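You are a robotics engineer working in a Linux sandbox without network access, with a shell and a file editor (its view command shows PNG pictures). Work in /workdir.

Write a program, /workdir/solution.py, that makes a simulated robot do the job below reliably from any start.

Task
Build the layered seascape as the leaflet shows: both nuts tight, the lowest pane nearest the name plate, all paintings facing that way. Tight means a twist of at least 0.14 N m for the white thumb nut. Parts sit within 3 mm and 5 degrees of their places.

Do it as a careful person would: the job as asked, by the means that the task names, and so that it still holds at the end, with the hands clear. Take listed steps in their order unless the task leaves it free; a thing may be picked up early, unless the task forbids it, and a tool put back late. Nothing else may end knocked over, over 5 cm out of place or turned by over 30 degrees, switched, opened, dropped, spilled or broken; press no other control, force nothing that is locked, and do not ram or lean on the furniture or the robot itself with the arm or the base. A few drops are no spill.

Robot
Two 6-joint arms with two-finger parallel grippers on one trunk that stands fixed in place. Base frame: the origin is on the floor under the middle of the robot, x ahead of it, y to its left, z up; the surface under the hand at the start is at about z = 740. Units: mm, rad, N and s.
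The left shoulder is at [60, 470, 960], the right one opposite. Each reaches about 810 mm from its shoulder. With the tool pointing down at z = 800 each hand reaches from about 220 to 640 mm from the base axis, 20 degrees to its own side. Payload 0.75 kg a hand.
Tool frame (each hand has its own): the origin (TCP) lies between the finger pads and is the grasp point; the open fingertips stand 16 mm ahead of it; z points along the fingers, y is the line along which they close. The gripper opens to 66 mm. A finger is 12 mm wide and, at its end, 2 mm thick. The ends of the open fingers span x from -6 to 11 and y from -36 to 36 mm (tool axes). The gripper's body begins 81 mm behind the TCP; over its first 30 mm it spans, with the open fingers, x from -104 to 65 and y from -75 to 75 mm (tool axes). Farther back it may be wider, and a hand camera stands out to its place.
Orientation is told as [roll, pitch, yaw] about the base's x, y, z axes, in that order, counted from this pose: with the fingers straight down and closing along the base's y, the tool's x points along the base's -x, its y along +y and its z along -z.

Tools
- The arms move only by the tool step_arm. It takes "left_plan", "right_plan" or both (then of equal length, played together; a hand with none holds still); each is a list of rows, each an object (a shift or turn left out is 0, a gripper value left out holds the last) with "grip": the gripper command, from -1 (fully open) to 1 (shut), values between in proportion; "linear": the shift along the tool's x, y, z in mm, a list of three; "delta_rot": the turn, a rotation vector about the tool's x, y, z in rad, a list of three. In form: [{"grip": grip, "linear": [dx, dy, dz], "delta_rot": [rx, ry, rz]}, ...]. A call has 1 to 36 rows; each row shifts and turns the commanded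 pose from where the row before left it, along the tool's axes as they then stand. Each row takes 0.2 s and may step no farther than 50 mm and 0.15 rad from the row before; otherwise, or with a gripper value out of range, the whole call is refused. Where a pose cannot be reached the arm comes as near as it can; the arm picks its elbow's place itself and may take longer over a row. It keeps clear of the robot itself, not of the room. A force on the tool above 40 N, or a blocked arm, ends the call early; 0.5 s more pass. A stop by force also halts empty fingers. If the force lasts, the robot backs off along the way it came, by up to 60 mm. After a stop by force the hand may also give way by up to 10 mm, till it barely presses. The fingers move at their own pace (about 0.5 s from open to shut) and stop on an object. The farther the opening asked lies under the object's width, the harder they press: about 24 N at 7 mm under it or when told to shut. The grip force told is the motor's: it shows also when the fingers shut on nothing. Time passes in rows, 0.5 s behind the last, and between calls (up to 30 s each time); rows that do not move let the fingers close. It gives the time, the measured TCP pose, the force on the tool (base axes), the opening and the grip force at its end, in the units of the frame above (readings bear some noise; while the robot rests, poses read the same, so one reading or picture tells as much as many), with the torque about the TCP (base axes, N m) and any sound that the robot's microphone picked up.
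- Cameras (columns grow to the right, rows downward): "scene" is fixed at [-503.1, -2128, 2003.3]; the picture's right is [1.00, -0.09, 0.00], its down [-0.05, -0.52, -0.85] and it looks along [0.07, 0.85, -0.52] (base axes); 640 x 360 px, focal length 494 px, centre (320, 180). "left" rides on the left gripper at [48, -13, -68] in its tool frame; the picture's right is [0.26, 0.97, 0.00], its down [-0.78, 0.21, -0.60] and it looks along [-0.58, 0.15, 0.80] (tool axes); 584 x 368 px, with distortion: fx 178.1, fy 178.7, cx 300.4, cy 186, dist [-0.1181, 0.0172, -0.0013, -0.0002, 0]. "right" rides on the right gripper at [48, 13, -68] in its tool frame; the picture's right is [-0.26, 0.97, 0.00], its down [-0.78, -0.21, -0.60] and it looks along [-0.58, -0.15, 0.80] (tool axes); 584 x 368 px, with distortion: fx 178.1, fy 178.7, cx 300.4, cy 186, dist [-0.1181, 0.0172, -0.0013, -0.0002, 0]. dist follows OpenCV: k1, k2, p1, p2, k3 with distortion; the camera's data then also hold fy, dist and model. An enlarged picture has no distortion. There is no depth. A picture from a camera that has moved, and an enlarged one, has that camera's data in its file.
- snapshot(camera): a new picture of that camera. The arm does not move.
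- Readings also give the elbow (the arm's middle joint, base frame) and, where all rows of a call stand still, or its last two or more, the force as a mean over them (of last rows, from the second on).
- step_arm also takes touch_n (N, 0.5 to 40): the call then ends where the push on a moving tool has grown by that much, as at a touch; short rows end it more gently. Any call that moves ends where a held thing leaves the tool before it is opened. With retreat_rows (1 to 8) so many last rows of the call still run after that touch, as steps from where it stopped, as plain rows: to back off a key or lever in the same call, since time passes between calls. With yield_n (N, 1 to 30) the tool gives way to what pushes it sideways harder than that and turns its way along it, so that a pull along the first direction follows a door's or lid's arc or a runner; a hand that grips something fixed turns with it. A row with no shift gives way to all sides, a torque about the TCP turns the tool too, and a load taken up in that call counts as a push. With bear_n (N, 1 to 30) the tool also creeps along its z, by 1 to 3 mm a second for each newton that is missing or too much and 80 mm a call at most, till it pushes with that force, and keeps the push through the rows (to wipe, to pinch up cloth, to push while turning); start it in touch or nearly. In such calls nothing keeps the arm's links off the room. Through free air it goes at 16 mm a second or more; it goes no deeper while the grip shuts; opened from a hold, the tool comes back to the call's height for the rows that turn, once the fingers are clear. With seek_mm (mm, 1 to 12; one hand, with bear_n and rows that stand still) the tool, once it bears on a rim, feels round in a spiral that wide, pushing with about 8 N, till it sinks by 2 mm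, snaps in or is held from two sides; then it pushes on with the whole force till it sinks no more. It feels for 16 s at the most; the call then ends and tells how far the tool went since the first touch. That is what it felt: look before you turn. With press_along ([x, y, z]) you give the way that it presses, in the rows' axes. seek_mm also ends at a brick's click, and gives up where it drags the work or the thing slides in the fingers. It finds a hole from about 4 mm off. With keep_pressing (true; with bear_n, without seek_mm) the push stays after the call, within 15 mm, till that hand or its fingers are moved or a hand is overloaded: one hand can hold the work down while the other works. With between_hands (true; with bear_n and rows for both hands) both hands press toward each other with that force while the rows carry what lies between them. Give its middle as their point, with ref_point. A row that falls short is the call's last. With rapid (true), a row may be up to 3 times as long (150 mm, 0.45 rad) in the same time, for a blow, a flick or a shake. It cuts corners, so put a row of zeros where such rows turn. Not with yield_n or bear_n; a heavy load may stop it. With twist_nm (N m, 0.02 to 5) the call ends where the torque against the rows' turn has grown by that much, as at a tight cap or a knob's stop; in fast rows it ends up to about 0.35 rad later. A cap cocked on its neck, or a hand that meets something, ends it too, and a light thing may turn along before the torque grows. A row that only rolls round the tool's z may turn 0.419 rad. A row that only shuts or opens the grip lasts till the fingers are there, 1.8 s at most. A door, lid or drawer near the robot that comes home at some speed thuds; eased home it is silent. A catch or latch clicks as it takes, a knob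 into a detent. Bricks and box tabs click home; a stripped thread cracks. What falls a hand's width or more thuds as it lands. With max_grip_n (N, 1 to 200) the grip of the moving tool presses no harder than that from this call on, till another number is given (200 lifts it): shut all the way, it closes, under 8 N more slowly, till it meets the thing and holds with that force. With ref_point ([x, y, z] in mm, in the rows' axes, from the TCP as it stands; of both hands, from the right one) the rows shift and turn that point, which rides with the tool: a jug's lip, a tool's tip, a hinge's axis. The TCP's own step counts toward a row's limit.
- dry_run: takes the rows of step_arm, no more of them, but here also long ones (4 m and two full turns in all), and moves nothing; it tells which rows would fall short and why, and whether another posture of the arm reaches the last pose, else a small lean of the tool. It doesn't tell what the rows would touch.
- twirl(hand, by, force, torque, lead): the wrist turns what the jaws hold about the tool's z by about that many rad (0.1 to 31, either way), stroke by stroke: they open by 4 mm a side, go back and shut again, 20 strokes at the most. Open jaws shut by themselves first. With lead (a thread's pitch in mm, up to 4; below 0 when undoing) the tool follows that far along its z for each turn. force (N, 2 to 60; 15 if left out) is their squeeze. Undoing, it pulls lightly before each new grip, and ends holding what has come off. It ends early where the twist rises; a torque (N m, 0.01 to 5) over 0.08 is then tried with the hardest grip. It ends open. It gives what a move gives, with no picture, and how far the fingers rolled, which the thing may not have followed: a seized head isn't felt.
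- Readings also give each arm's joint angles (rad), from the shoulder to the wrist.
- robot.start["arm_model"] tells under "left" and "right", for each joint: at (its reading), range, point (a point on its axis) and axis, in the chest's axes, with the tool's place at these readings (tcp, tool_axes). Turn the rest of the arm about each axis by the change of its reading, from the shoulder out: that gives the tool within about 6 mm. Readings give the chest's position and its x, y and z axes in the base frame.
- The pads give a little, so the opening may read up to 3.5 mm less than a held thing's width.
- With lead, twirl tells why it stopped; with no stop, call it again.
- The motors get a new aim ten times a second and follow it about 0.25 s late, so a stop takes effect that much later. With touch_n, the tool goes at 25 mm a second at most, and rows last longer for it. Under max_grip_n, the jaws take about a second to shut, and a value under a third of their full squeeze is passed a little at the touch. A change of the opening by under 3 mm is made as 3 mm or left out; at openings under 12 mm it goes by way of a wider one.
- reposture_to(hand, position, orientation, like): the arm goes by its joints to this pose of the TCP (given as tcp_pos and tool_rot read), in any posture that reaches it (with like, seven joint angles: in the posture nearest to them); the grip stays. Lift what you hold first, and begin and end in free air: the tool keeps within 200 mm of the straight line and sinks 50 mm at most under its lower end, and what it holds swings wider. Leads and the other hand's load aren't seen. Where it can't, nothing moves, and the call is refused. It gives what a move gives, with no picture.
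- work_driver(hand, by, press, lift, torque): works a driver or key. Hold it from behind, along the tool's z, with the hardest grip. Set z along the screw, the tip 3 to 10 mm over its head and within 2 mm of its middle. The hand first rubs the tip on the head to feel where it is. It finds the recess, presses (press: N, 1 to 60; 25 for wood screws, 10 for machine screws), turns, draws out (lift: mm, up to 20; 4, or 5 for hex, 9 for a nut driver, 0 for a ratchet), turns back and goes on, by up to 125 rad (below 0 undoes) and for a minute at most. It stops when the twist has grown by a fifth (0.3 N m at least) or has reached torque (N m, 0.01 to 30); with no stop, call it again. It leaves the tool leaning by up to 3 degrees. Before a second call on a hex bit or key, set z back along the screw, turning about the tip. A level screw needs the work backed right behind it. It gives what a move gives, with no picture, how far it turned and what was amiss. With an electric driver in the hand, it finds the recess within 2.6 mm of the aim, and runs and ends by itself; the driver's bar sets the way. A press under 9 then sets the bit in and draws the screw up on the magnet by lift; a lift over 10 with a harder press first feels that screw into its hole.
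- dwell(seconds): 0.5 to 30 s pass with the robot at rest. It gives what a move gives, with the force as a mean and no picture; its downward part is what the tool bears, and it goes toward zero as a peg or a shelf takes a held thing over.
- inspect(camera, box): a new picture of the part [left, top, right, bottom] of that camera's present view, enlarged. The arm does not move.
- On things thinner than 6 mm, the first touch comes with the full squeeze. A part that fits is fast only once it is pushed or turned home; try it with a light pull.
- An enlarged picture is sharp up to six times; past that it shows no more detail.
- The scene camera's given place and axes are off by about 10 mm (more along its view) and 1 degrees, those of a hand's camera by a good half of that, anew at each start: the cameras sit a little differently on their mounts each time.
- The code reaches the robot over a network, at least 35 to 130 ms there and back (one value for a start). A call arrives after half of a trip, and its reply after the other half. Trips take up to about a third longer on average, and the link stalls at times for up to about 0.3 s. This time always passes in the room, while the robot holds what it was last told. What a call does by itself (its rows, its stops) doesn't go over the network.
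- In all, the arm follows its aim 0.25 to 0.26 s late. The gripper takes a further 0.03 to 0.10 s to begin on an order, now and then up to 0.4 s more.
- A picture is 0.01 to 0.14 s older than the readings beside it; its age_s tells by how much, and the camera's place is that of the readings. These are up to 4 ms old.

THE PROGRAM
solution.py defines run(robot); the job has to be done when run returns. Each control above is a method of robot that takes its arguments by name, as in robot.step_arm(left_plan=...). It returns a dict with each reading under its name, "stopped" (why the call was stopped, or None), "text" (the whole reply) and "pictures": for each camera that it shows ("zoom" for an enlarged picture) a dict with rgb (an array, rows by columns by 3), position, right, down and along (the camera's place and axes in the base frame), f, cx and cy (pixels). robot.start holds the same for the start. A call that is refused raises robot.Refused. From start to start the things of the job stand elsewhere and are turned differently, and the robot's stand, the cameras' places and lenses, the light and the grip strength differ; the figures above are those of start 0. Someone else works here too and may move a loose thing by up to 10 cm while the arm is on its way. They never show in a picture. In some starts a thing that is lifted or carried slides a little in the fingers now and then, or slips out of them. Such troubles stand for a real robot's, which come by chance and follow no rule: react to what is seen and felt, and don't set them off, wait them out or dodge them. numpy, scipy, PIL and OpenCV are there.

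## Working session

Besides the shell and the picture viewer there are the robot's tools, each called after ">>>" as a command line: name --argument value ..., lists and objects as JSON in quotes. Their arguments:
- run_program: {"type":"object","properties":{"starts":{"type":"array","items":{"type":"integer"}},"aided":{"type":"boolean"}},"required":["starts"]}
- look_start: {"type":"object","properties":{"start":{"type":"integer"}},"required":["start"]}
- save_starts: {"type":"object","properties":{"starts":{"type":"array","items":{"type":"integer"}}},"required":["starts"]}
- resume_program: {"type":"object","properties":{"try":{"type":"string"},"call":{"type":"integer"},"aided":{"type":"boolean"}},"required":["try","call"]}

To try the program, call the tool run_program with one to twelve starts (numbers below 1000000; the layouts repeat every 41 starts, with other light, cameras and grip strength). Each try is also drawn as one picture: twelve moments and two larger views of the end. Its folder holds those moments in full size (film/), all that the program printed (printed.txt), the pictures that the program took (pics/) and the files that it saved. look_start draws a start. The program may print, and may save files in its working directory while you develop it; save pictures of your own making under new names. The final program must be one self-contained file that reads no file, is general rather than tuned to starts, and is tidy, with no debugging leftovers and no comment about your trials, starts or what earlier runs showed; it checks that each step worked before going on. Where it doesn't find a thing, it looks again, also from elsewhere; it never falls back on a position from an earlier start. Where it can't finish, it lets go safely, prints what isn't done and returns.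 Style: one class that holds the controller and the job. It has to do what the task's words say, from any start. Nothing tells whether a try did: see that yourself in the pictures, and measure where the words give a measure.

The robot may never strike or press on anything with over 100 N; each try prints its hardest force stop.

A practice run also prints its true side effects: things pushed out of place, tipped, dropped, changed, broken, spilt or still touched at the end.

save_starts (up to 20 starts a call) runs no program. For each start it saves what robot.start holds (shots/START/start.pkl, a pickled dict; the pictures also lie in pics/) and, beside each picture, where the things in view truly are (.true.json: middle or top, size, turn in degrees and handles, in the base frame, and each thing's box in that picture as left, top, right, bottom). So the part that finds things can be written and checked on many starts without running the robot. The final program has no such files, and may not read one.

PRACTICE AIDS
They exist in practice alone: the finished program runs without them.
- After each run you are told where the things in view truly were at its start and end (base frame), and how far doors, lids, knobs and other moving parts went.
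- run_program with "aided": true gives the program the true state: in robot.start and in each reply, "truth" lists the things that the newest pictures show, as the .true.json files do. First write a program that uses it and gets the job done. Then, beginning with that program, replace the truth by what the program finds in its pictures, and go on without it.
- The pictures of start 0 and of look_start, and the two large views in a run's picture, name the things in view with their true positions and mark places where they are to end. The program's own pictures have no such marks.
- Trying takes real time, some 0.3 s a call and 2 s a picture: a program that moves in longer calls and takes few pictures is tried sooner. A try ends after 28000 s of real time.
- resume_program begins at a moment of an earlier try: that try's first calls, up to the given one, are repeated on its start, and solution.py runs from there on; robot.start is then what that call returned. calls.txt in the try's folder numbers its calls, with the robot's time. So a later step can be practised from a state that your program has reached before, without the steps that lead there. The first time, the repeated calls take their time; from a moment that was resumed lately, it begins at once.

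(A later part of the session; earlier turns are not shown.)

```bash
cd /workdir; cat src/a_geom.py src/b_shapes.py
```

```text
"""Builds the layered seascape: light bar, rails, thumb nuts, then the panes.

The hand cameras fit edge models of the parts. One Kalman filter holds the
errors of both arms and the poses of all parts, so that every picture also
calibrates the arm that took it. Units are mm and rad; poses are 4 x 4
matrices, and the geometry helpers work on stacks of them.
"""
import itertools
from types import SimpleNamespace as Record

import cv2
import numpy as np
from numpy import degrees, pi, radians
from numpy.linalg import inv, norm
from scipy.spatial import ConvexHull, KDTree
from scipy.spatial.transform import Rotation

X, Y, Z = np.eye(3)
SIDE = {"left": 1, "right": -1}
OTHER = {"left": "right", "right": "left"}
DOWN = np.diag([-1.0, 1, -1, 1])            # the tool at roll = pitch = yaw = 0
FLOOR = 750.0                               # top of the felt board
TABLE = 740.0


# ---------------------------------------------------------------- geometry

def pose(turn=(0, 0, 0), shift=(0, 0, 0)):
    """The pose with this rotation vector and this position."""
    turn, shift = np.broadcast_arrays(np.asarray(turn, float), np.asarray(shift, float))
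    M = np.zeros(turn.shape[:-1] + (4, 4))
    M[..., :3, :3] = Rotation.from_rotvec(turn.reshape(-1, 3).copy()).as_matrix().reshape(turn.shape + (3,))
    M[..., :3, 3], M[..., 3, 3] = shift, 1
    return M


def spin(axis, angle):
    return pose(np.multiply.outer(angle, axis))


def move(shift):
    return pose(shift=shift)


def twist(M):
    """Rotation vector and position of a pose, as six numbers."""
    turn = Rotation.from_matrix(M[..., :3, :3].reshape(-1, 3, 3)).as_rotvec()
    return np.concatenate([turn.reshape(M.shape[:-2] + (3,)), M[..., :3, 3]], -1)


def untwist(t):
    return pose(t[..., :3], t[..., 3:])


def adjoint(M):
    """Turns a small twist about the frame M into one about the frame that M is given in."""
    turn = M[:3, :3]
    return np.block([[turn, np.zeros((3, 3))], [np.cross(M[:3, 3], turn, axis=0), turn]])


def carry(M, points):
    """Points moved by a pose."""
    return np.asarray(points, float) @ np.swapaxes(M[..., :3, :3], -1, -2) + (
        M[..., None, :3, 3] if np.ndim(points) > 1 else M[..., :3, 3])


def yaw_of(M):
    return np.arctan2(M[..., 1, 0], M[..., 0, 0])


def wrap(angle):
    return (angle + pi) % (2 * pi) - pi


def flat(x, y, yaw, z=FLOOR):
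    """The pose of a thing that stands upright."""
    return pose(np.multiply.outer(yaw, Z), np.stack(np.broadcast_arrays(x, y, z), -1))


def line(a, b, step=20):
    """Poses from just after a to b, along a straight line."""
    way = twist(inv(a) @ b)
    count = 1 + int(max(norm(way[3:]), 150 * norm(way[:3])) / step)
    return a @ untwist(np.outer(np.arange(1, count + 1) / count, way))


def reading_pose(reply, hand):
    turn = Rotation.from_euler("xyz", reply[hand + "_tool_rot"]).as_rotvec()
    return pose(turn, reply[hand + "_tcp_pos"]) @ DOWN


# ---------------------------------------------------------------- the arms

AIM_LOW = np.array([-3.04, -1.8, 0.25, -3.04, 0.05, -3.04])
AIM_HIGH = np.array([3.04, 1.215, 3.09, 3.04, 2.19, 3.04])
JOINT_LOW = np.array([-2.0, -1.7, 0.2, -3.0, 0.3, -3.0])            # what plans keep to
JOINT_HIGH = np.array([2.6, 1.19, 2.9, 3.0, 2.16, 3.0])
JOINT_FRICTION = np.array([2.5, 8.0, 7.5, 2.6, 4.5, 3.0]) / 1000
JOINT_GIVE = np.array([0, -3.1, -1.7, -10.0, -6.0, 0]) / 1000       # rad per N m of weight
WORTH_TURNING = np.array([0.7, 2.5, 2.0, 1.5, 1.5, 1.5]) / 1000     # least move for which a joint reverses
REACH = 598.0                               # shoulder to wrist
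UPPER_ARM = np.array([59.55, 0, 300])


def shoulder(hand):
    return np.array([60.0, 470 * SIDE[hand], 960])


def links(hand, q):
    """The frames of the six joints, and last that of the tool."""
    axes = (-SIDE[hand] * Z, Y, Y) + (-SIDE[hand] * Z, Y, -SIDE[hand] * Z)
    steps = (shoulder(hand), 0 * Z, UPPER_ARM, 300 * Z, 0 * Z, 0 * Z)
    frames = [np.eye(4)]
    for k, (axis, step) in enumerate(zip(axes, steps)):
        frames.append(frames[-1] @ pose(np.multiply.outer(q[..., k], axis), step))
    return frames[1:] + [frames[-1] @ move(200 * Z)], axes


def forward(hand, q):
    return links(hand, q)[0][-1]


def stretch(hand, M):
    """Distance from the shoulder to the wrist."""
    return norm(M[..., :3, 3] - 200 * M[..., :3, 2] - shoulder(hand), axis=-1)


def backward(hand, M):
    """Joint angles for a tool pose, elbow up."""
    wrist = M[..., :3, 3] - 200 * M[..., :3, 2] - shoulder(hand)
    upper, crook = norm(UPPER_ARM), np.arctan2(UPPER_ARM[0], UPPER_ARM[2])
    bend = np.arccos(np.clip((norm(wrist, axis=-1) ** 2 - upper ** 2 - 9e4) / (600 * upper), -1, 1))
    bearing = np.arctan2(wrist[..., 1], wrist[..., 0])
    slope = (np.arctan2(norm(wrist[..., :2], axis=-1), wrist[..., 2])
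             - np.arctan2(300 * np.sin(bend), upper + 300 * np.cos(bend)))
    W = spin(Y, -slope - bend) @ spin(Z, -bearing) @ M
    side = SIDE[hand]
    return np.stack([-side * bearing, slope - crook, bend + crook,
                     -side * np.arctan2(W[..., 1, 2], W[..., 0, 2]),
                     np.arccos(np.clip(W[..., 2, 2], -1, 1)),
                     -side * np.arctan2(W[..., 2, 1], -W[..., 2, 0])], -1)


def weight_torques(hand, q):
    """Torque (N m) of the arm's own weight about each joint."""
    frames, axes = links(hand, q)
    masses = ((1, 0.8, UPPER_ARM * 0.6), (2, 0.7, 170 * Z), (5, 0.9, 90 * Z))
    total = np.zeros(np.shape(q))
    for link, mass, centre in masses:
        point = carry(frames[link], centre)
        for k in range(1, min(link, 4) + 1):
            lever = np.cross(point - frames[k][..., :3, 3], -9.8e-3 * mass * Z)
            total[..., k] += ((frames[k][..., :3, :3] @ axes[k]) * lever).sum(-1)
    return total


def within_reach(hand, M):
    """The pose, drawn level toward the shoulder as far as the arm's length asks."""
    wrist = M[:3, 3] - 200 * M[:3, 2] - shoulder(hand)
    share = np.sqrt(max(REACH ** 2 - wrist[2] ** 2, 0)) / norm(wrist[:2])
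    return move(min(share - 1, 0) * wrist * [1, 1, 0]) @ M


def rows_between(hand, a, b, pace=1.0):
    """Rows of step_arm that take the aim from one set of joint angles to another."""
    poses = forward(hand, np.linspace(a, b, 9))
    steps = twist(inv(poses[:-1]) @ poses[1:])
    size = max(norm(steps[:, :3], axis=1).max() / 0.14, norm(steps[:, 3:], axis=1).max() / 46) * 8
    poses = forward(hand, np.linspace(a, b, int(size / pace) + 2))
    return [{"delta_rot": step[:3].tolist(), "linear": step[3:].tolist()}
            for step in twist(inv(poses[:-1]) @ poses[1:])]


def grip_for(opening):
    return float(np.clip(1 - opening / 33, -1, 1))


# ---------------------------------------------------------------- shapes

def box(x0, x1, y0, y1, z0, z1):
    return np.array(list(itertools.product((x0, x1), (y0, y1), (z0, z1))), float)


def rod(x, y, *rings, sides=16):
    """A solid of revolution from its (radius, height) rings."""
    angles = np.arange(sides) * 2 * pi / sides
    return np.array([[x + r * np.cos(a), y + r * np.sin(a), z] for r, z in rings for a in angles])


def planes_of(corners):
    planes = ConvexHull(corners).equations
    return planes[np.unique(np.round(planes, 4) + 0.0, axis=0, return_index=True)[1]]


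def edge_samples(a, b, left, right, step):
    """Rows of point, stretch of edge, and the normals on its two sides."""
    count = max(1, round(norm(b - a) / step))
    return [np.r_[a + (b - a) * (k + 0.5) / count, (b - a) / count, left, right] for k in range(count)]


def model(solids, marks=(), step=2.5, coarse=None):
    """The edges of a union of convex solids, and of marks drawn on level faces.

    The coarse boxes stand for the shape where it hides or hinders something.
    """
    hulls = [planes_of(corners) for corners in solids]
    rows, owner = [], []
    for number, corners in enumerate(solids):
        hull = ConvexHull(corners)
        normals = hull.equations[:, :3]
        for face, corner in itertools.product(range(len(normals)), range(3)):
            beside = hull.neighbors[face, corner]
            if beside > face and normals[face] @ normals[beside] < 0.9999:
                ends = corners[np.delete(hull.simplices[face], corner)]
                rows += edge_samples(*ends, normals[face], normals[beside], step)
        owner += [number] * (len(rows) - len(owner))
    rows, owner = np.array(rows), np.array(owner)
    angles = (np.arange(24)[:, None] + 0.37) * pi / 12
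    across = np.cross(rows[:, 3:6] / norm(rows[:, 3:6], axis=1)[:, None], rows[:, 6:9])
    probes = rows[:, None, :3] + 0.1 * (np.cos(angles) * rows[:, None, 6:9] + np.sin(angles) * across[:, None])
    inside = np.array([(probes @ h[:, :3].T + h[:, 3] < 1e-6).all(2) for h in hulls])
    filled = inside.any(0).sum(1)
    joint = filled > inside[owner, np.arange(len(rows))].sum(1)
    rows[joint, 6:] = 0
    rows = list(rows[~joint | ((filled != 12) & (filled < 23))])
    for outline in marks:
        for a, b in zip(outline, np.roll(outline, -1, 0)):
            rows += edge_samples(a, b, Z, Z, step)
    rows = np.array(rows)
    bend = (rows[:, 6:9] * rows[:, 9:]).sum(1)
    coarse = coarse or [np.vstack(solids)]
    return Record(points=rows[:, :3], along=rows[:, 3:6], left=rows[:, 6:9], right=rows[:, 9:],
                  smooth=(bend > 0.9) & (bend < 0.9999), hulls=hulls,
                  corners=coarse[0], middle=(coarse[0].min(0) + coarse[0].max(0)) / 2,
                  outer=[planes_of(c) for c in coarse], cloud=np.vstack([cloud(c, 2.4 * step) for c in coarse]))


def joined(shape, part, M):
    """The shape with a part fixed to it at M."""
    turn, back = M[:3, :3].T, inv(M)
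    rows = dict(points=carry(M, part.points), cloud=carry(M, part.cloud), smooth=part.smooth,
                along=part.along @ turn, left=part.left @ turn, right=part.right @ turn)
    more = {name: np.concatenate([getattr(shape, name), values]) for name, values in rows.items()}
    for name in ("hulls", "outer"):
        more[name] = getattr(shape, name) + [planes @ back for planes in getattr(part, name)]
    return Record(**{**vars(shape), **more})


def cloud(corners, step):
    """Points all over the faces of a box."""
    low, high = corners.min(0), corners.max(0)
    grid = np.array(list(itertools.product(*(np.linspace(a, b, 2 + int((b - a) / step)) for a, b in zip(low, high)))))
    return grid[((grid == low) | (grid == high)).any(1)]


def hidden(hulls, eye, points):
    """Which points lie behind one of these convex solids."""
    rays = points - eye
    length = norm(rays, axis=1)
    result = np.zeros(len(points), bool)
    for planes in hulls:
        slope = rays @ planes[:, :3].T / length[:, None]
        meet = -(planes[:, :3] @ eye + planes[:, 3] + 0.05) / np.where(abs(slope) < 1e-9, 1e-9, slope)
        leave = np.minimum(np.where(slope >= 0, meet, np.inf).min(1), length - 0.4)
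        result |= np.where(slope < 0, meet, 0).max(1) < leave
    return result


DECK = 22.0                                 # top of the base
CHANNEL_FLOOR = 13.2
PIN_Y = 71.6
STUD_TOP = 56.0
RAIL_HOLE_Y = 6.0
RAIL_HEIGHT = 26.0
NOTCH_FLOOR = 9.0
PITCH = 22.0                                # from notch to notch
PANES = {"sand": 50, "surf": 62, "wave": 74, "boat": 86, "lighthouse": 98, "hill": 110, "sunset": 122}
HOLDERS = [(-200, -275), (-215, 275), (-90, -275), (-130, 275), (-45, 275), (25, -295), (47, 295)]


def base_model():
    """The base, which stands on low feet; its name plate is on the face toward -x."""
    solids, pins = [box(-92, 92, -92, 92, 2.8, CHANNEL_FLOOR)], []
    for s in (1, -1):
        solids += [box(-92, 92, 11.7 * s, 92 * s, CHANNEL_FLOOR, DECK),
                   box(75.8 * s, 92 * s, -11.7, 11.7, CHANNEL_FLOOR, DECK)]
        pins += [rod(x, PIN_Y * s, (3, DECK), (3, DECK + 12.6), (1.9, DECK + 14.2)) for x in (-66, 66)]
        pins.append(rod(0, PIN_Y * s, (2.7, DECK), (2.7, STUD_TOP - 0.8), (1.9, STUD_TOP)))
    return model(solids + pins, coarse=[box(-92, 92, -92, 92, 0, DECK)] + pins)


def rail_model():
    """A rail; its notches open toward -y."""
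    solids = [box(-86, 86, -4.9, 17, 0, RAIL_HEIGHT), box(-86, 86, -16.5, -4.9, 0, NOTCH_FLOOR)]
    tooth = [(8, NOTCH_FLOOR), (8, RAIL_HEIGHT - 4.1), (6.2, RAIL_HEIGHT + 0.06)]
    for middle in (np.arange(8) - 3.5) * PITCH:
        solids.append(np.array([[middle + x * s, y, z] for x, z in tooth for s in (1, -1) for y in (-16.5, -4.9)]))
    return model(solids, [rod(x, RAIL_HOLE_Y, (3.5, RAIL_HEIGHT)) for x in (-66, 0, 66)])


def bar_model():
    lamp = np.array([[-3.2, -3.7, 16], [3.2, -3.7, 16], [3.2, 3.7, 16], [-3.2, 3.7, 16]])
    return model([box(-74.7, 74.7, -10.8, 10.8, 0.2, 15.4)], [lamp + 21.1 * k * X for k in range(-3, 4)],
                 coarse=[box(-75, 75, -11, 11, 0, 16)])


def nut_model():
    """A thumb nut, its open end down. Only its top has a sharp rim."""
    shape = model([rod(0, 0, (7.9, 0), (7.9, 3.1), sides=32),
                   rod(0, 0, (7.9, 3.1), (10.35, 5.3), (10.35, 16.6), (9.1, 18), sides=32)])
    shape.smooth = shape.points[:, 2] < 17.9
    return shape


def pane_model(height):
    """A pane; its painting faces -y."""
    return model([box(-60, 60, -2.5, 2.5, 0, height)])


def board_model():
    """The felt of the board with the pairs of strips that hold the panes."""
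    strips = [box(x + 3.1 * s, x + 10.9 * s, y - 35, y + 35, 0, 11.7) for x, y in HOLDERS for s in (1, -1)]
    return model([box(-273, 273, -378.5, 378.5, -0.5, 0)] + strips, step=4, coarse=strips)


def leaflet_model():
    """The leaflet on its stand; z runs up the sheet."""
    return model([box(0, 12, -210, 210, 0, 300)], step=8)


LEAFLET_ON_BOARD = pose(radians(28) * Y, 76 * X)


def finger_corners(side, opening):
    """The wedge of a finger and the bulge behind it, in the tool frame."""
    waist = [[-13.8, 3.4, -20], [12, 3.4, -20], [15.7, 19, -20], [-12, 19, -20]]
    wedge = np.vstack([box(-1, 9, 0, 1.7, 16.2, 16.2), waist])
    bulge = np.vstack([waist, box(-27, 29, 5, 31, -76, -40)])
    return [(corners + opening / 2 * Y) * [1, side, 1] for corners in (wedge, bulge)]


# The hand in the tool frame: slide, both cameras, wrist.
HAND_SOLIDS = [box(-22, 26, -77, 77, -102, -76), box(20, 66, -26, 26, -92, -64),
               box(-114, -40, -24, 24, -137, -90), box(-42, 42, -42, 42, -245, -102)]
HAND_CLOUD = np.vstack([cloud(corners, 20) for corners in HAND_SOLIDS + [box(-25, 25, -60, 60, -76, 16)]])
PINCH = np.array([3.0, 0, 9])               # where the pads bear


def hand_solids(opening):
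    return finger_corners(1, opening) + finger_corners(-1, opening) + HAND_SOLIDS


def grasps(offsets, heights, turns, leans):
    """Tool poses in a thing's frame. The jaws close level; an upright tool is centred on its own axis."""
    offset, height, turn, lean = (a.ravel() for a in np.meshgrid(offsets, heights, turns, radians(leans)))
    pinch = PINCH - np.outer(lean == 0, PINCH * X)
    return move(np.outer(offset, X) + np.outer(height, Z)) @ spin(Z, turn) @ spin(Y, lean) @ DOWN @ move(-pinch)


def fingers_model(opening):
    """The outlines of the two fingertips."""
    shape = model([finger_corners(side, opening)[0] for side in (1, -1)], step=1.5)
    shape.smooth[:] = True
    near_tip = shape.points[:, 2] > -10
    for field in ("points", "along", "left", "right", "smooth"):
        setattr(shape, field, getattr(shape, field)[near_tip])
    return shape


# ---------------------------------------------------------------- pictures

CLEAR_RAY = np.array([-0.17, 0, 0.985])     # the middle of what a hand camera sees beside the fingers


def project(view, points, lens):
    """Pixels of points given in the camera's frame; lens holds the errors of focal length and centre."""
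    xy = points[..., :2] / np.maximum(points[..., 2:], 1e-3)
    r2 = np.minimum((xy * xy).sum(-1, keepdims=True), 25)
    k1, k2, p1, p2, k3 = view.dist
    a, b = xy[..., :1], xy[..., 1:]
    xy = xy * (1 + r2 * (k1 + r2 * (k2 + r2 * k3))) + np.concatenate(
        [2 * p1 * a * b + p2 * (r2 + 2 * a * a), p1 * (r2 + 2 * b * b) + 2 * p2 * a * b], -1)
    return (xy * (1 + lens[..., :1]) + lens[..., 1:]) * view.focal + view.centre


def sample(image, pixels):
    return cv2.remap(image, pixels[..., 0].astype(np.float32), pixels[..., 1].astype(np.float32),
                     cv2.INTER_LINEAR, borderMode=cv2.BORDER_REPLICATE)


def in_sight(view, points, lens, blockers):
    """Which points of the camera's frame the picture shows."""
    pixels = project(view, points, lens)
    shown = (points[:, 2] > 15) & (pixels > 3).all(1) & (pixels < np.array(view.image.shape[1::-1]) - 4).all(1)
    for hulls, M in blockers:
        back = inv(M)
        shown[shown] = ~hidden(hulls, back[:3, 3], carry(back, points[shown]))
    return shown


def visible_edges(view, shape, M, lens, blockers):
    """The shape's edges in the picture, and how each moves across itself with the pose and the lens."""
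    eye = inv(M)[:3, 3]
    left, right = (((eye - shape.points) * normals).sum(1) >= 0 for normals in (shape.left, shape.right))
    pick = np.flatnonzero(np.where(shape.smooth, left != right, left | right))
    pick = pick[in_sight(view, carry(M, shape.points[pick]), lens, blockers)]
    pick = pick[~hidden(shape.hulls, eye, shape.points[pick])]
    if len(pick) < 8:
        return None
    points = shape.points[pick]
    pixels = project(view, carry(M, points), lens)
    along = project(view, carry(M, points + shape.along[pick]), lens) - pixels
    length = norm(along, axis=1) + 1e-9
    normal = along[:, ::-1] * [1, -1] / length[:, None]
    nudges = np.diag([1e-5] * 3 + [1e-3] * 3 + [1e-5] * 3)
    moved = project(view, carry(M @ untwist(nudges[:, :6]), points), lens + nudges[:, None, 6:])
    return Record(pixels=pixels, normal=normal, weight=np.minimum(length, 6) / 6, pick=pick,
                  slope=((moved - pixels) * normal).sum(2).T / nudges.diagonal())


def edge_peaks(view, edges, reach):
    """Offsets and strengths of the best few picture edges across each model edge."""
    offsets = np.arange(-reach - 1.5, reach + 1.51, 0.5)
    across = edges.pixels[:, None] + offsets[:, None] * edges.normal[:, None]
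    along = (edges.normal[:, ::-1] * [1, -1])[:, None]
    profile = sum(sample(view.image, across + k * along) for k in (-1.5, -0.5, 0.5, 1.5)) / 4
    change = norm(profile[:, 4:] - profile[:, :-4], axis=2)
    before, here, after = change[:, :-2], change[:, 1:-1], change[:, 2:]
    contrast = here / (profile[:, 3:-3].mean(2) + 70)
    strength = np.where((here > before) & (here >= after), np.clip((contrast - 0.025) / 0.12, 0, 1), 0)
    offset = offsets[3:-3] + 0.25 * (before - after) / np.minimum(before - 2 * here + after, -1e-6)
    best = np.argsort(-(strength > 0).astype(float) * contrast, axis=1)[:, :3 + int(reach / 8)]
    return np.take_along_axis(offset, best, 1), np.take_along_axis(strength, best, 1)


def fit_edges(view, shape, M, lens, spread, blockers):
    """Fits a shape expected at M in the camera's frame; spread is the covariance of pose and lens.

    Gives the pose and lens found, the share of the edges that the picture
    bears out, and what the picture alone tells about the nine numbers.
    """
    rng = np.random.default_rng(0)
    prior = inv(spread)
    gone = np.zeros(9)
    for width, starts in ((1.0, 80), (0.3, 24), (0.0, 1), (0.0, 1)):
        edges = visible_edges(view, shape, M, lens, blockers)
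        if edges is None:
            return None
        J = edges.slope
        doubt = width * np.percentile(np.sqrt((J @ spread * J).sum(1)), 80)
        reach = np.clip(round(3 * doubt), 3, 50)
        offset, strength = edge_peaks(view, edges, reach)
        steps = rng.standard_normal((starts, 9)) @ np.linalg.cholesky(spread).T * width
        steps[0] = 0
        for scale in np.geomspace(np.clip(doubt / 2, 1.2, 8), 1.0, 8 if width else 3):
            miss = offset - (steps @ J.T)[:, :, None]
            pull = strength / (1 + (miss / scale) ** 2) ** 2
            miss = np.take_along_axis(miss, pull.argmax(2)[..., None], 2)[..., 0]
            pull = pull.max(2) * edges.weight / scale ** 2
            information = (pull[..., None] * J).transpose(0, 2, 1) @ J
            push = (pull * miss) @ J
            step = np.linalg.solve(information + prior, (push - (steps + gone) @ prior)[..., None])[..., 0]
            steps += step
        miss = offset - (steps @ J.T)[:, :, None]
        support = (strength * np.exp(-(miss / 1.2) ** 2)).max(2) @ edges.weight
        best = np.argmax(support - 0.5 * ((steps + gone) @ prior * (steps + gone)).sum(1))
        M, lens, gone = M @ untwist(steps[best, :6]), lens + steps[best, 6:], gone + steps[best]
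    return Record(pose=M, lens=lens, share=support[0] / edges.weight.sum(), size=edges.weight.sum(),
                  information=information[0], push=push[0] - information[0] @ step[0],
                  surprise=np.sqrt(gone @ prior @ gone))


CELL = 2.5                                  # of the top view of the table
GRID = np.stack(np.meshgrid(np.arange(170, 850, CELL), np.arange(-520, 680, CELL), indexing="ij"), -1)


def warmth(logs):
    return logs[..., 0] - logs[..., 2]


def whiteness(logs):
    return logs[..., 2] - 0.5 * abs(warmth(logs) - 0.1)


def brownness(logs):
    return 0.7 * warmth(logs) - logs[..., 1]


def patches(feature, known, size, gap, yaws, count):
    """Rectangles in a top view where the feature is higher than on all four sides: (contrast, x, y, yaw)."""
    side = int(norm(feature.shape)) + 1
    half, rim = np.array(size) / 2 / CELL, 3
    best, best_yaw = np.full(feature.shape, -9.0), np.zeros(feature.shape)
    for yaw in yaws:
        turn = cv2.getRotationMatrix2D((feature.shape[1] / 2, feature.shape[0] / 2), -degrees(yaw), 1)
        turn[:, 2] += side / 2 - np.array(feature.shape[::-1]) / 2
        layers = cv2.warpAffine(np.dstack([feature * known, known, feature ** 2 * known]).astype(np.float32),
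                                turn, (side, side))
        inner = cv2.blur(layers, tuple(int(h * 0.85) * 2 + 1 for h in half[::-1]))
        mean = inner[..., 0] / (inner[..., 1] + 1e-6)
        rough = np.sqrt(np.maximum(inner[..., 2] / (inner[..., 1] + 1e-6) - mean ** 2, 0))
        steps = []
        for axis in (0, 1):
            kernel = [rim, rim]
            kernel[axis] = int(half[1 - axis]) * 2 + 1
            strip = cv2.blur(layers[..., :2], tuple(kernel))
            for sign in (1, -1):
                beside = np.roll(strip, sign * round(half[axis] + gap / CELL + rim / 2), axis)
                steps.append((mean * beside[..., 1] - beside[..., 0]) / np.maximum(beside[..., 1], 0.5))
        score = (np.min(steps, 0) + np.mean(steps, 0) - rough) / 2 * (inner[..., 1] > 0.5)
        score = cv2.warpAffine(score, turn, feature.shape[::-1], flags=cv2.WARP_INVERSE_MAP | cv2.INTER_LINEAR)
        best_yaw[score > best], best = yaw, np.maximum(best, score)
    found = []
    for _ in range(count):
        cell = np.unravel_index(best.argmax(), best.shape)
        found.append((best[cell], *GRID[cell], best_yaw[cell]))
        best[norm(GRID - GRID[cell], axis=2) < max(size) / 4 + 12] = -9
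    return found


def find_board(warm, known):
    """Where the felt's rim and the holders best fit a top view of warmth."""
    side = np.arange(-270.0, 100, 5)
    rims = [(np.c_[side, 0 * side + 380 * s], [0, s]) for s in (1, -1)]
    rims.append((np.c_[np.full(150, -275.0), np.linspace(-375, 375, 150)], [-1, 0]))
    rims += [(np.c_[np.full(12, x - 11.0), np.linspace(y - 25, y + 25, 12)], [1, 0]) for x, y in HOLDERS]
    warmer, colder = (np.vstack([points + 6 * s * np.array(way) for points, way in rims]) for s in (1, -1))
    warm = np.where(known, np.clip(warm, -0.1, 0.6), 0.25).astype(np.float32)
    best = (-np.inf,)
    for yaw in radians(np.arange(-30, 30.1, 1.5)):
        kernel = np.zeros((401, 401), np.float32)
        for points, sign in ((warmer, 1), (colder, -1)):
            np.add.at(kernel, tuple(np.round(points @ spin(Z, yaw)[:2, :2].T / CELL + 200).astype(int).T), sign)
        score = cv2.filter2D(warm, -1, cv2.GaussianBlur(kernel, (0, 0), 1), borderType=cv2.BORDER_REPLICATE)
        best = max(best, (score.max(), *GRID[np.unravel_index(score.argmax(), score.shape)], yaw))
    return flat(*best[1:])
```

```bash
cd /workdir; cat src/c_core.py src/d_motion.py
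```

```text
# Prior spread of an arm's errors: joint zeros, sag, shoulder, camera mount, lens, passing slack.
ARM_SPREAD = np.r_[[0.025] * 3, [0.035] * 2, 0.05, 0.002, 0.003, 0.02, 0.02, 0.004, 0.004, 2.0,
                   [0.01] * 3, [4.0] * 3, 0.01, 0.01, 0.01, 0.0012, 0.0015, 0.0015, [0.003] * 3]
ZEROS, SAG, ROOT, MOUNT, LENS, SLACK = (slice(a, b) for a, b in itertools.pairwise((0, 6, 10, 13, 19, 22, 28)))


# What no single fit is trusted beyond: turn, shift, lens (as variances).
FIT_FLOOR = np.array([0.0015] * 3 + [0.15] * 3 + [0.001] * 3) ** 2


def resting(M, shift, yaw):
    """Covariance of the pose of a thing that lies on something level."""
    return spread_about(inv(move(M[:3, 3])) @ M, [0.003, 0.003, yaw, shift, shift, 0.25])


def spread_about(M, deviations):
    """Covariance of a thing's pose M, from deviations about the axes of the frame that M is given in."""
    change = adjoint(inv(M)) * deviations
    return change @ change.T


IN_HOLDER = np.diag([0.012, 0.003, 0.005, 2.0, 0.5, 0.3]) ** 2
IN_SEAT = np.diag([0.004, 0.003, 0.004, 0.4, 0.4, 0.2]) ** 2
ASKEW = np.diag([0.04, 0.03, 0.01, 1.0, 1.0, 2.0]) ** 2    # of a thing that may have missed its seat
SLIP = np.array([0.003, 0.03, 0.003, 2.0, 0.15, 2.0])      # of a held thing, about the tool's axes

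# Where the left hand looks from: x, y, z, and in degrees its yaw and its lean ahead and outward.
SURVEY = ((310, 320, 1000, 0, 0, 0), (330, 200, 960, 70, 10, -20), (320, 120, 990, 20, 12, 0),
          (400, 130, 1000, -90, 0, 0), (440, 110, 980, -30, 25, -15), (600, 280, 1010, -90, 18, 0),
          (480, 330, 1010, -20, 5, 0))


HOVER = 35.0                                # the hand looks from this far over a grasp
SPREAD = 16.0                               # the jaws open this much wider than a thing
STROKE = 2.75                               # the wrist rolls this far to either side
NUT_TWIST = 0.14                            # N m
FREE_RUN = 36.0                             # a nut surely turns this far before it meets the rail

BAR_SEATS = flat(0, 0, np.array([0, pi]), CHANNEL_FLOOR)


def rail_seat(side):
    return flat(0, side * (PIN_Y - RAIL_HOLE_Y), (1 - side) * pi / 2, DECK)


def nut_seats(side):
    return flat(0, side * PIN_Y, np.arange(6) * pi / 3, DECK + RAIL_HEIGHT)


def pane_seat(number):
    return flat((number - 3) * PITCH, 0, -pi / 2, DECK + NOTCH_FLOOR)


# Ways into the seats, as rows of roll and pitch in degrees, shift, and height of the lowest corner.
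# A tilted part enters with one corner, well inside, and then moves over to the walls beside that corner.
BAR_WAY = ((10, 2.5, -2, 2, 12), (10, 2.5, -2, 2, 6.3), (10, 2.5, 1, -1, 6.3), (2, 0.5, 0.7, -0.7, 4.5), (0, 0, 0, 0, 2.5))
RAIL_WAY = ((0, 0, 0, 0, 37), (0, 0, 0, 0, 28), (0, 0, 0, 0, 17), (0, 0, 0, 0, 8), (0, 0, 0, 1, 0))
NUT_WAY = ((0, 0, 0, 0, 11), (0, 0, 0, 0, 7), (0, 0, 0, 0, 3.8))
PANE_WAY = ((0, 5, -2.5, 0, 20), (0, 5, -2.5, 0, 11.5), (0, 5, 2, 0, 11.5), (0, 1, 1.2, 0, 9), (0, 0, 0, 0, 1))


def ways_in(thing):
    """The thing's poses on its way in, in the frame of its seat: one way for each corner that may lead."""
    steps = np.array([np.multiply(thing.way, (y, x, x, y, 1)) for x in (1, -1) for y in (1, -1)], float)
    turns = pose(radians(steps[..., :3]) * [1, 1, 0])
    return move(steps[..., 2:] - carry(turns, thing.shape.corners)[..., 2:].min(-2) * Z) @ turns


def cramp(gap):
    """The cost of so little room round a hand."""
    return 0.6 * max(7 - gap, 0) + 3 * max(4 - gap, 0) if gap > -2 else np.inf


def upright_only(thing):
    """Rules out the grasps that can't spin the thing about its axis."""
    distance = np.where(thing.grasps[:, 2, 2] < -0.999, norm(thing.grasps[:, :3, 3], axis=1), np.inf)
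    return np.where(distance < distance.min() + 1, 0, np.inf)


class SeascapeBuilder:
    """Controller and job."""

    def __init__(self, robot):
        self.robot = robot
        self.reply = robot.start
        self.state = np.zeros(2 * len(ARM_SPREAD))
        self.cov = np.diag(np.tile(ARM_SPREAD, 2) ** 2)
        self.things = []
        self.arms = {}
        for number, hand in enumerate(SIDE):
            q = backward(hand, reading_pose(self.reply, hand))
            self.arms[hand] = Record(block=np.arange(len(ARM_SPREAD)) + number * len(ARM_SPREAD),
                                     q=q, slack_at=q, aim=q, way=np.zeros(6), trim=np.zeros((2, 6)),
                                     synced=False, held=None)
        for hand, arm in self.arms.items():
            arm.wide = self.view_of(hand, robot.start["pictures"][hand])
        leans, both_ways = np.arange(-56, 57, 8), (0, pi)
        self.base = self.add("base", base_model(), least_size=25, least_share=0.6, width=22,
                             grasps=grasps((-40, -20, 0, 20, 40), DECK + 9, both_ways, leans[2:-2]))
        self.board = self.add("board", board_model(), least_size=25, least_share=0.5)
        self.leaflet = self.add("leaflet", leaflet_model())
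        self.bar = self.add("light bar", bar_model(), least_size=12, least_share=0.6, feature=whiteness, width=22,
                            grasps=grasps((-40, -20, 0, 20, 40), 14.5, both_ways, leans), way=BAR_WAY, short=7.3)
        self.rails = [self.add("rail", rail_model(), least_size=15, least_share=0.52, feature=brownness, width=33.5,
                               grasps=grasps((-55, -33, -11, 11, 33, 55), (16, 23), both_ways, leans), way=RAIL_WAY, short=5.5)
                      for _ in range(2)]
        self.nuts = [self.add("nut", nut_model(), least_size=4, least_share=0.55, feature=whiteness, width=20.7,
                              grasps=grasps(0, (11, 16), np.arange(24) * pi / 12, leans), way=NUT_WAY, short=7.0) for _ in range(2)]
        self.panes = [self.add(name + " pane", pane_model(height), least_size=10, least_share=0.42, width=5,
                               grasps=grasps((-20, -10, 0, 10, 20), height - 13, both_ways, leans), way=PANE_WAY, short=5.5)
                      for name, height in PANES.items()]

    # ------------------------------------------------------------ estimation

    def bend(self, hand, q, errors):
        """How far the joints truly are from their readings."""
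        sag = np.zeros(errors.shape[:-1] + (6,))
        sag[..., 1:5] = errors[..., SAG]
        return errors[..., ZEROS] + errors[..., SLACK] + sag * weight_torques(hand, q)

    def root(self, hand, errors):
        lean = errors[..., ROOT]
        return pose(lean * [1, 1, 0], shoulder(hand) + lean * Z) @ move(-shoulder(hand))

    def tool(self, hand, q=None, state=None):
        """Where the tool truly is at these joint readings."""
        arm = self.arms[hand]
        q = arm.q if q is None else q
        errors = (self.state if state is None else state)[..., arm.block]
        return self.root(hand, errors) @ forward(hand, q + self.bend(hand, q, errors))

    def joints(self, hand, M):
        """The joint readings at which the tool truly is at M."""
        errors = self.state[self.arms[hand].block]
        q = backward(hand, inv(self.root(hand, errors)) @ M)
        return q - self.bend(hand, q, errors)

    def camera(self, view, state=None):
        state = self.state if state is None else state
        mount = untwist(state[..., self.arms[view.hand].block[MOUNT]])
        return self.tool(view.hand, view.q, state) @ view.mount @ mount

    def lens(self, view, state=None):
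        return (self.state if state is None else state)[..., self.arms[view.hand].block[LENS]]

    def frame(self, carrier, state=None):
        """The pose of a hand or a thing; with None, of the room."""
        state = self.state if state is None else state
        if carrier is None:
            return np.eye(4)
        if isinstance(carrier, str):
            return self.tool(carrier, state=state)
        return self.frame(carrier.carrier, state) @ carrier.pose @ untwist(state[..., carrier.block])

    def add(self, name, shape, **more):
        """A new thing, not yet found."""
        size = len(self.state)
        self.state, self.cov = np.pad(self.state, (0, 6)), np.pad(self.cov, (0, 6))
        thing = Record(name=name, shape=shape, block=np.arange(size, size + 6), carrier=None, pose=None, **more)
        self.things.append(thing)
        return thing

    def known(self, thing):
        return thing.pose is not None and (not isinstance(thing.carrier, Record) or self.known(thing.carrier))

    def put(self, thing, carrier, M, spread):
        """Forgets where the thing was: it is at M in its carrier's frame."""
        thing.carrier, thing.pose = carrier, M
        self.cov[thing.block] = self.cov[:, thing.block] = 0
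        self.doubt(thing, spread)

    def doubt(self, thing, spread):
        self.cov[np.ix_(thing.block, thing.block)] += spread

    def expect(self, view, place, about=None):
        """The pose in the camera's frame, the lens, and their slopes over the state.

        place gives the pose in the room for a stack of states.
        """
        states = self.state + 1e-5 * np.eye(len(self.state) + 1)[:, 1:]
        M = inv(self.camera(view, states)) @ place(states)
        values = np.c_[twist(inv(M[0] if about is None else about) @ M), self.lens(view, states)]
        return M[0], values[0], (values[1:] - values[0]).T / 1e-5

    def blockers(self, view, thing):
        """What may hide the thing, in the camera's frame."""
        back = inv(self.camera(view))
        result = [(other.shape.outer, back @ self.frame(other))
                  for other in self.things if other is not thing and self.known(other)]
        return result + [(hulls, back @ self.tool(hand, q)) for hand, q, hulls in view.hands]

    def sight(self, view, shape, place, blockers, more=0):
        """Fits a shape near where it is expected; more adds to the covariance of its pose."""
        self.attend(view.hand, view.q)
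        M, values, slopes = self.expect(view, place)
        spread = slopes @ self.cov @ slopes.T + np.diag(FIT_FLOOR)
        spread[:6, :6] += more
        return fit_edges(view, shape, M, values[6:], spread, blockers)

    def absorb(self, view, place, fit):
        """Kalman update with a fit."""
        soften = inv(np.eye(9) + fit.information * FIT_FLOOR)
        information, push = soften @ fit.information, soften @ fit.push
        before = self.state
        for _ in range(2):
            _, values, slopes = self.expect(view, place, fit.pose)
            miss = values - np.r_[np.zeros(6), fit.lens] + slopes @ (before - self.state)
            gain = self.cov @ slopes.T @ inv(np.eye(9) + information @ slopes @ self.cov @ slopes.T)
            self.state = before + gain @ (push - information @ miss)
        self.cov -= gain @ information @ slopes @ self.cov
        self.cov = (self.cov + self.cov.T) / 2
        for thing in self.things:
            if thing.pose is not None:
                thing.pose = thing.pose @ untwist(self.state[thing.block])
            self.state[thing.block] = 0

    def see(self, view, thing, motion=None):
        """Takes in what the picture tells of the thing. False if it isn't there, None if out of sight.

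        motion is the covariance of a usual move since it was last seen; far less and far more are tried too.
        """
        def place(states):
            return self.frame(thing, states)
        blockers, best = self.blockers(view, thing), None
        for level, more in enumerate([0] if motion is None else [0.01 * motion, motion, 16 * motion]):
            fit = self.sight(view, thing.shape, place, blockers, more)
            if fit is None or fit.size < thing.least_size:
                continue
            merit = fit.share - 0.04 * level - 0.04 * max(fit.surprise - 3.5, 0)
            if best is None or merit > best[0]:
                best = merit, fit, more
        if best is None:
            return None
        if best[0] < thing.least_share:
            return False
        self.doubt(thing, best[2])
        self.absorb(view, place, best[1])
        return True

    def see_fingers(self, view):
        """The fingertips show how the camera sits on the hand."""
        def place(states):
            return self.tool(view.hand, view.q, states)
        fit = self.sight(view, fingers_model(self.opening(view.hand)), place, [])
        if fit is not None and fit.share > 0.6:
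            self.absorb(view, place, fit)

    def view_of(self, hand, picture):
        axes = np.eye(4)
        axes[:3] = np.array([picture[key] for key in ("right", "down", "along", "position")]).T
        hands = [(name, arm.q, [planes_of(corners) - [0, 0, 0, 1 if name == hand else 4]
                                for corners in hand_solids(self.opening(name))[:4 if name == hand else None]])
                 for name, arm in self.arms.items()]
        return Record(hand=hand, q=self.arms[hand].q, image=picture["rgb"].astype(np.float32), hands=hands,
                      mount=inv(reading_pose(self.reply, hand)) @ untwist(twist(axes)),
                      focal=np.array([picture["f"], picture.get("fy", picture["f"])]),
                      centre=np.array([picture["cx"], picture["cy"]]) - 0.5,
                      dist=picture.get("dist", np.zeros(5)))

    def opening(self, hand):
        return self.reply[hand + "_opening"]

    def attend(self, hand, q):
        """Makes the arm's slack that of this posture: it changes as the arm moves."""
        arm = self.arms[hand]
        travel = abs(q - arm.slack_at).max()
        if travel > 0.002:
            slack, kept = arm.block[SLACK], 0.95 * np.exp(-travel / 0.6)
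            self.state[slack] *= kept
            self.cov[slack] *= kept
            self.cov[:, slack] *= kept
            self.cov[slack, slack] += (1 - kept ** 2) * ARM_SPREAD[SLACK] ** 2
            arm.slack_at = q

    def call(self, control, **arguments):
        reply = getattr(self.robot, control)(**arguments)
        if "left_tcp_pos" in reply:
            self.reply = reply
            for hand, arm in self.arms.items():
                arm.q = backward(hand, reading_pose(reply, hand))
                self.attend(hand, arm.q)
        return reply

    def photograph(self, hand, points=None):
        """A new picture: of the whole view, or enlarged round these points of the room."""
        arm = self.arms[hand]
        if points is None:
            return self.view_of(hand, self.call("snapshot", camera=hand)["pictures"][hand])
        wide = Record(**{**vars(arm.wide), "q": arm.q})
        pixels = project(wide, carry(inv(self.camera(wide)), points), self.lens(wide))
        size = np.array(wide.image.shape[1::-1])
        low, high = np.clip(pixels.min(0) - 8, 0, size), np.clip(pixels.max(0) + 8, 0, size)
        half = size * np.clip(((high - low) / size).max(), 0.2, 1) / 2
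        middle = np.clip((low + high) / 2, half, size - half)
        part = [int(round(v)) for v in np.r_[middle - half, middle + half]]
        return self.view_of(hand, self.call("inspect", camera=hand, box=part)["pictures"]["zoom"])

    # ------------------------------------------------------------ motion

    def lag(self, hand, q, way):
        """How far the aim must lead each joint, against its weight and its friction."""
        weight, trim = weight_torques(hand, q), self.arms[hand].trim
        friction = JOINT_FRICTION + 0.00155 * abs(weight) * [0, 1, 0, 0, 0, 0]
        return weight * JOINT_GIVE + way * friction + (trim[0] * (1 - way) + trim[1] * (1 + way)) / 2

    def aim_for(self, hand, q, way):
        return np.clip(q + self.lag(hand, q, way), AIM_LOW, AIM_HIGH)

    def sync(self, hand):
        """Sets the aim outright, in free air; rows only tell how it changes."""
        arm = self.arms[hand]
        aim = self.aim_for(hand, arm.q, 0)
        M = forward(hand, aim) @ DOWN
        try:
            reply = self.call("reposture_to", hand=hand, position=M[:3, 3].tolist(),
                              orientation=Rotation.from_matrix(M[:3, :3]).as_euler("xyz").tolist(),
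                              like=list(self.reply[hand + "_joint angles"]))
        except self.robot.Refused:
            return
        arm.aim, arm.way, arm.synced = aim, np.zeros(6), not reply["stopped"]

    def play(self, hand, rows, aim):
        """Plays rows that end at this aim. False after a stop, which leaves the arm at rest where it is."""
        arm = self.arms[hand]
        arm.aim = aim
        for first in range(0, len(rows), 36):
            stopped = self.call("step_arm", **{hand + "_plan": rows[first:first + 36]})["stopped"]
            if stopped:
                arm.aim, arm.way, arm.synced = self.aim_for(hand, arm.q, 0), np.zeros(6), False
            if arm.held is not None and not self.holding(hand, arm.held):
                raise LookupError(f"the {arm.held.name} has left the fingers")
            if stopped:
                return False
        return True

    def drive(self, hand, path, pace=1.0, free=True, grip=None):
        """Moves through these joint readings. In free air, learns from where the arm comes to rest."""
        arm = self.arms[hand]
        q, aims = arm.q, [arm.aim]
        for target in path:
            way = np.where(abs(target - q) > WORTH_TURNING, np.sign(target - q), arm.way)
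            if (way != arm.way)[1:3].any():
                aims.append(self.aim_for(hand, q, way))
            aims.append(self.aim_for(hand, target, way))
            q, arm.way = target, way
        rows = [row for a, b in itertools.pairwise(aims) for row in rows_between(hand, a, b, pace)]
        if grip is not None:
            rows[0]["grip"] = grip
        arrived = self.play(hand, rows + [{}], aims[-1])
        if arrived and free:
            arm.trim += np.where([arm.way <= 0, arm.way > 0], 0.3, 0.1) * np.clip(q - arm.q, -0.02, 0.02)
        return arrived

    def glide(self, hand, poses, **options):
        """Moves the tool through these poses, straight from each to the next."""
        path = np.vstack([line(a, b) for a, b in itertools.pairwise([self.tool(hand), *poses])])
        return self.drive(hand, self.joints(hand, path), **options)

    def lower(self, hand, goal):
        """A short step that may meet something; false if the tool stays above the goal."""
        return self.glide(hand, [goal], pace=0.3, free=False) and (self.tool(hand) - goal)[2, 3] < 3.5

    def obstacles(self, *skip):
        """Points on all things that stand on the table or the base, but these."""
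        return np.vstack([np.empty((0, 3))] + [
            carry(self.frame(thing), thing.shape.cloud) for thing in self.things
            if self.known(thing) and not isinstance(thing.carrier, str) and not any(thing is s for s in skip)])

    def around(self, hand):
        """Points on everything that this hand must not touch on its way."""
        other = self.arms[OTHER[hand]]
        load = [] if other.held is None else [carry(other.held.pose, other.held.shape.cloud)]
        return np.vstack([self.obstacles(), carry(self.tool(OTHER[hand]), np.vstack([HAND_CLOUD] + load))])

    def ground(self, points):
        """Height of the felt or the table under these points; far from the board, of what may stand there."""
        if not self.known(self.board):
            return FLOOR + 130 + 0 * points[..., 0]
        beyond = (abs(carry(inv(self.frame(self.board)), points)[..., :2]) - [275, 380]).max(-1)
        return np.where(beyond < 0, FLOOR, TABLE + np.clip(beyond - 60, 0, 60))

    def clearance(self, tools, opening, points, load=None):
        """Least gap round a hand at each of these poses; load holds the corners of what it carries."""
        solids = hand_solids(opening) + ([] if load is None else [load])
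        corners = carry(tools, np.vstack(solids))
        gaps = (corners[..., 2] - self.ground(corners)).min(1) + 5
        hulls = [planes_of(corners).astype(np.float32) for corners in solids]
        for number, tool in enumerate(tools):
            local = carry(inv(tool), points).astype(np.float32)
            local = local[(abs(local[:, :2]) < 160).all(1) & (local[:, 2] < 170)]
            for planes in hulls:
                gaps[number] = (planes[:, :3] @ local.T + planes[:, 3:]).max(0).min(initial=gaps[number])
        return gaps

    def travel(self, hand, goal, grip=None):
        """Goes to a pose in free air, over whatever is in the way."""
        if not self.arms[hand].synced:
            self.sync(hand)
        held = self.arms[hand].held
        load = None if held is None else carry(held.pose, held.shape.corners)
        opening = self.opening(hand) if grip is None else max(self.opening(hand), 33 * (1 - grip))
        start, points, best = self.tool(hand), self.around(hand), (-np.inf, None)
        for rise in (None, 0, 25, 50, 80, 110, 150, 200):
            if rise is None:
                path = self.joints(hand, np.array([goal]))
            else:
                top = max(start[2, 3], goal[2, 3]) + rise
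                up, down = (within_reach(hand, move((top - M[2, 3]) * Z) @ M) for M in (start, goal))
                path = self.joints(hand, np.vstack([line(start, up, 60), [down], line(down, goal, 60)]))
            dense = np.vstack([np.linspace(a, b, 2 + int(abs(b - a).max() / 0.04))
                               for a, b in itertools.pairwise([self.arms[hand].q, *path])])
            gaps = self.clearance(self.tool(hand, dense), opening, points, load)
            moved = np.r_[0, np.cumsum(norm(np.diff(self.tool(hand, dense)[:, :3, 3], axis=0), axis=1))]
            wanted = np.minimum(18, np.minimum(gaps[0] + 0.1 * moved, gaps[-1] + 0.1 * (moved[-1] - moved)) - 2)
            if (gaps - wanted).min() > best[0]:
                best = (gaps - wanted).min(), path
            if best[0] >= 0:
                break
        return self.drive(hand, best[1], pace=1.0 if held is None else 0.8, grip=grip)

    def withdraw(self, hand):
        """Takes the hand out of the other one's way."""
        rest = flat(300, 330 * SIDE[hand], 0, 1000) @ DOWN
        if norm(self.tool(hand)[:3, 3] - rest[:3, 3]) > 30:
            self.travel(hand, rest)

    def grip(self, hand, opening):
        """Sets the opening; 0 is the full squeeze."""
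        self.play(hand, [{"grip": grip_for(opening)}], self.arms[hand].aim)

    def roll(self, hand, goal, opening=None, pace=1.0):
        """Turns the last joint alone to this roll. Before a new opening, the other joints are set at rest."""
        arm = self.arms[hand]
        aim, rows = arm.aim, []
        if opening is not None:
            aim, arm.way = self.aim_for(hand, arm.q, 0), np.zeros(6)
            rows = rows_between(hand, arm.aim, aim) + [{"grip": grip_for(opening)}]
        angle = goal + SIDE[hand] * aim[5]
        count = int(abs(angle) / 0.41 / pace) + 1
        rows += [{"delta_rot": [0, 0, angle / count]}] * count
        return self.play(hand, rows, np.r_[aim[:5], -SIDE[hand] * goal])

    def roll_at(self, hand, M):
        """How far the last joint is rolled with the tool at M."""
        return -SIDE[hand] * self.joints(hand, M)[5]

    def twist_felt(self, hand):
        """The torque against a clockwise roll."""
        return -reading_pose(self.reply, hand)[:3, 2] @ self.reply[hand + "_moment"]

    def wound_back(self, hand, M):
        """The turn about the upright that leaves a tool at M a full stroke to roll."""
        return spin(Z, STROKE + self.roll_at(hand, M))

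    def lookout(self, target, distance, toward):
        """An empty hand and a pose from which its camera sees this point, looking about that way."""
        leans = radians([[x, y, 0] for x in range(-60, 61, 12) for y in range(-60, 61, 12) if np.hypot(x, y) < 65])
        turns = (pose(leans)[:, None] @ spin(Z, np.arange(12) * pi / 6) @ DOWN).reshape(-1, 4, 4)
        turns, ranges = np.tile(turns, (3, 1, 1)), np.repeat([1, 1.3, 1.7], len(turns))
        rays = carry(turns, CLEAR_RAY)
        eyes = target - distance * ranges[:, None] * rays
        blocked = np.zeros(len(eyes), bool)
        for thing in filter(self.known, self.things):
            back = inv(self.frame(thing))
            blocked |= hidden(thing.shape.outer, carry(back, target), carry(back, eyes)) & ~hidden(
                thing.shape.outer, carry(back, target), carry(back, target - rays))
        options, points = [], self.obstacles()
        for hand, arm in self.arms.items():
            tools = move(eyes - carry(turns, arm.wide.mount[:3, 3])) @ turns
            cost = (self.effort(hand, tools) + 0.4 * norm(backward(hand, tools) - arm.q, axis=1) + 3 * ranges
                    + 6 * norm(rays - toward / norm(toward), axis=1) + np.where(blocked, np.inf, 0))
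            for batch in np.argsort(cost)[:600].reshape(-1, 20) if arm.held is None else ():
                free = batch[np.isfinite(cost[batch]) & (self.clearance(tools[batch], 66, points) > 20)]
                if len(free):
                    options.append((cost[free[0]], hand, tools[free[0]]))
                    break
        return min(options, key=lambda option: option[0])[1:] if options else None

    def view_from(self, target, distance, toward=-Z, points=None):
        """Takes the camera of an empty hand to where it sees this point, and gives its picture."""
        found = self.lookout(target, distance, toward)
        if found is None:
            return None
        hand, tool = found
        self.make_room(hand, tool)
        self.travel(hand, tool, grip=-1)
        return self.photograph(hand, points)

    def make_room(self, hand, tool):
        """Withdraws the other hand if it is near this one's way."""
        other = self.tool(OTHER[hand])[:3, 3]
        if min(SIDE[hand] * (M[1, 3] - other[1]) for M in (tool, self.tool(hand))) < 300:
            self.withdraw(OTHER[hand])
```

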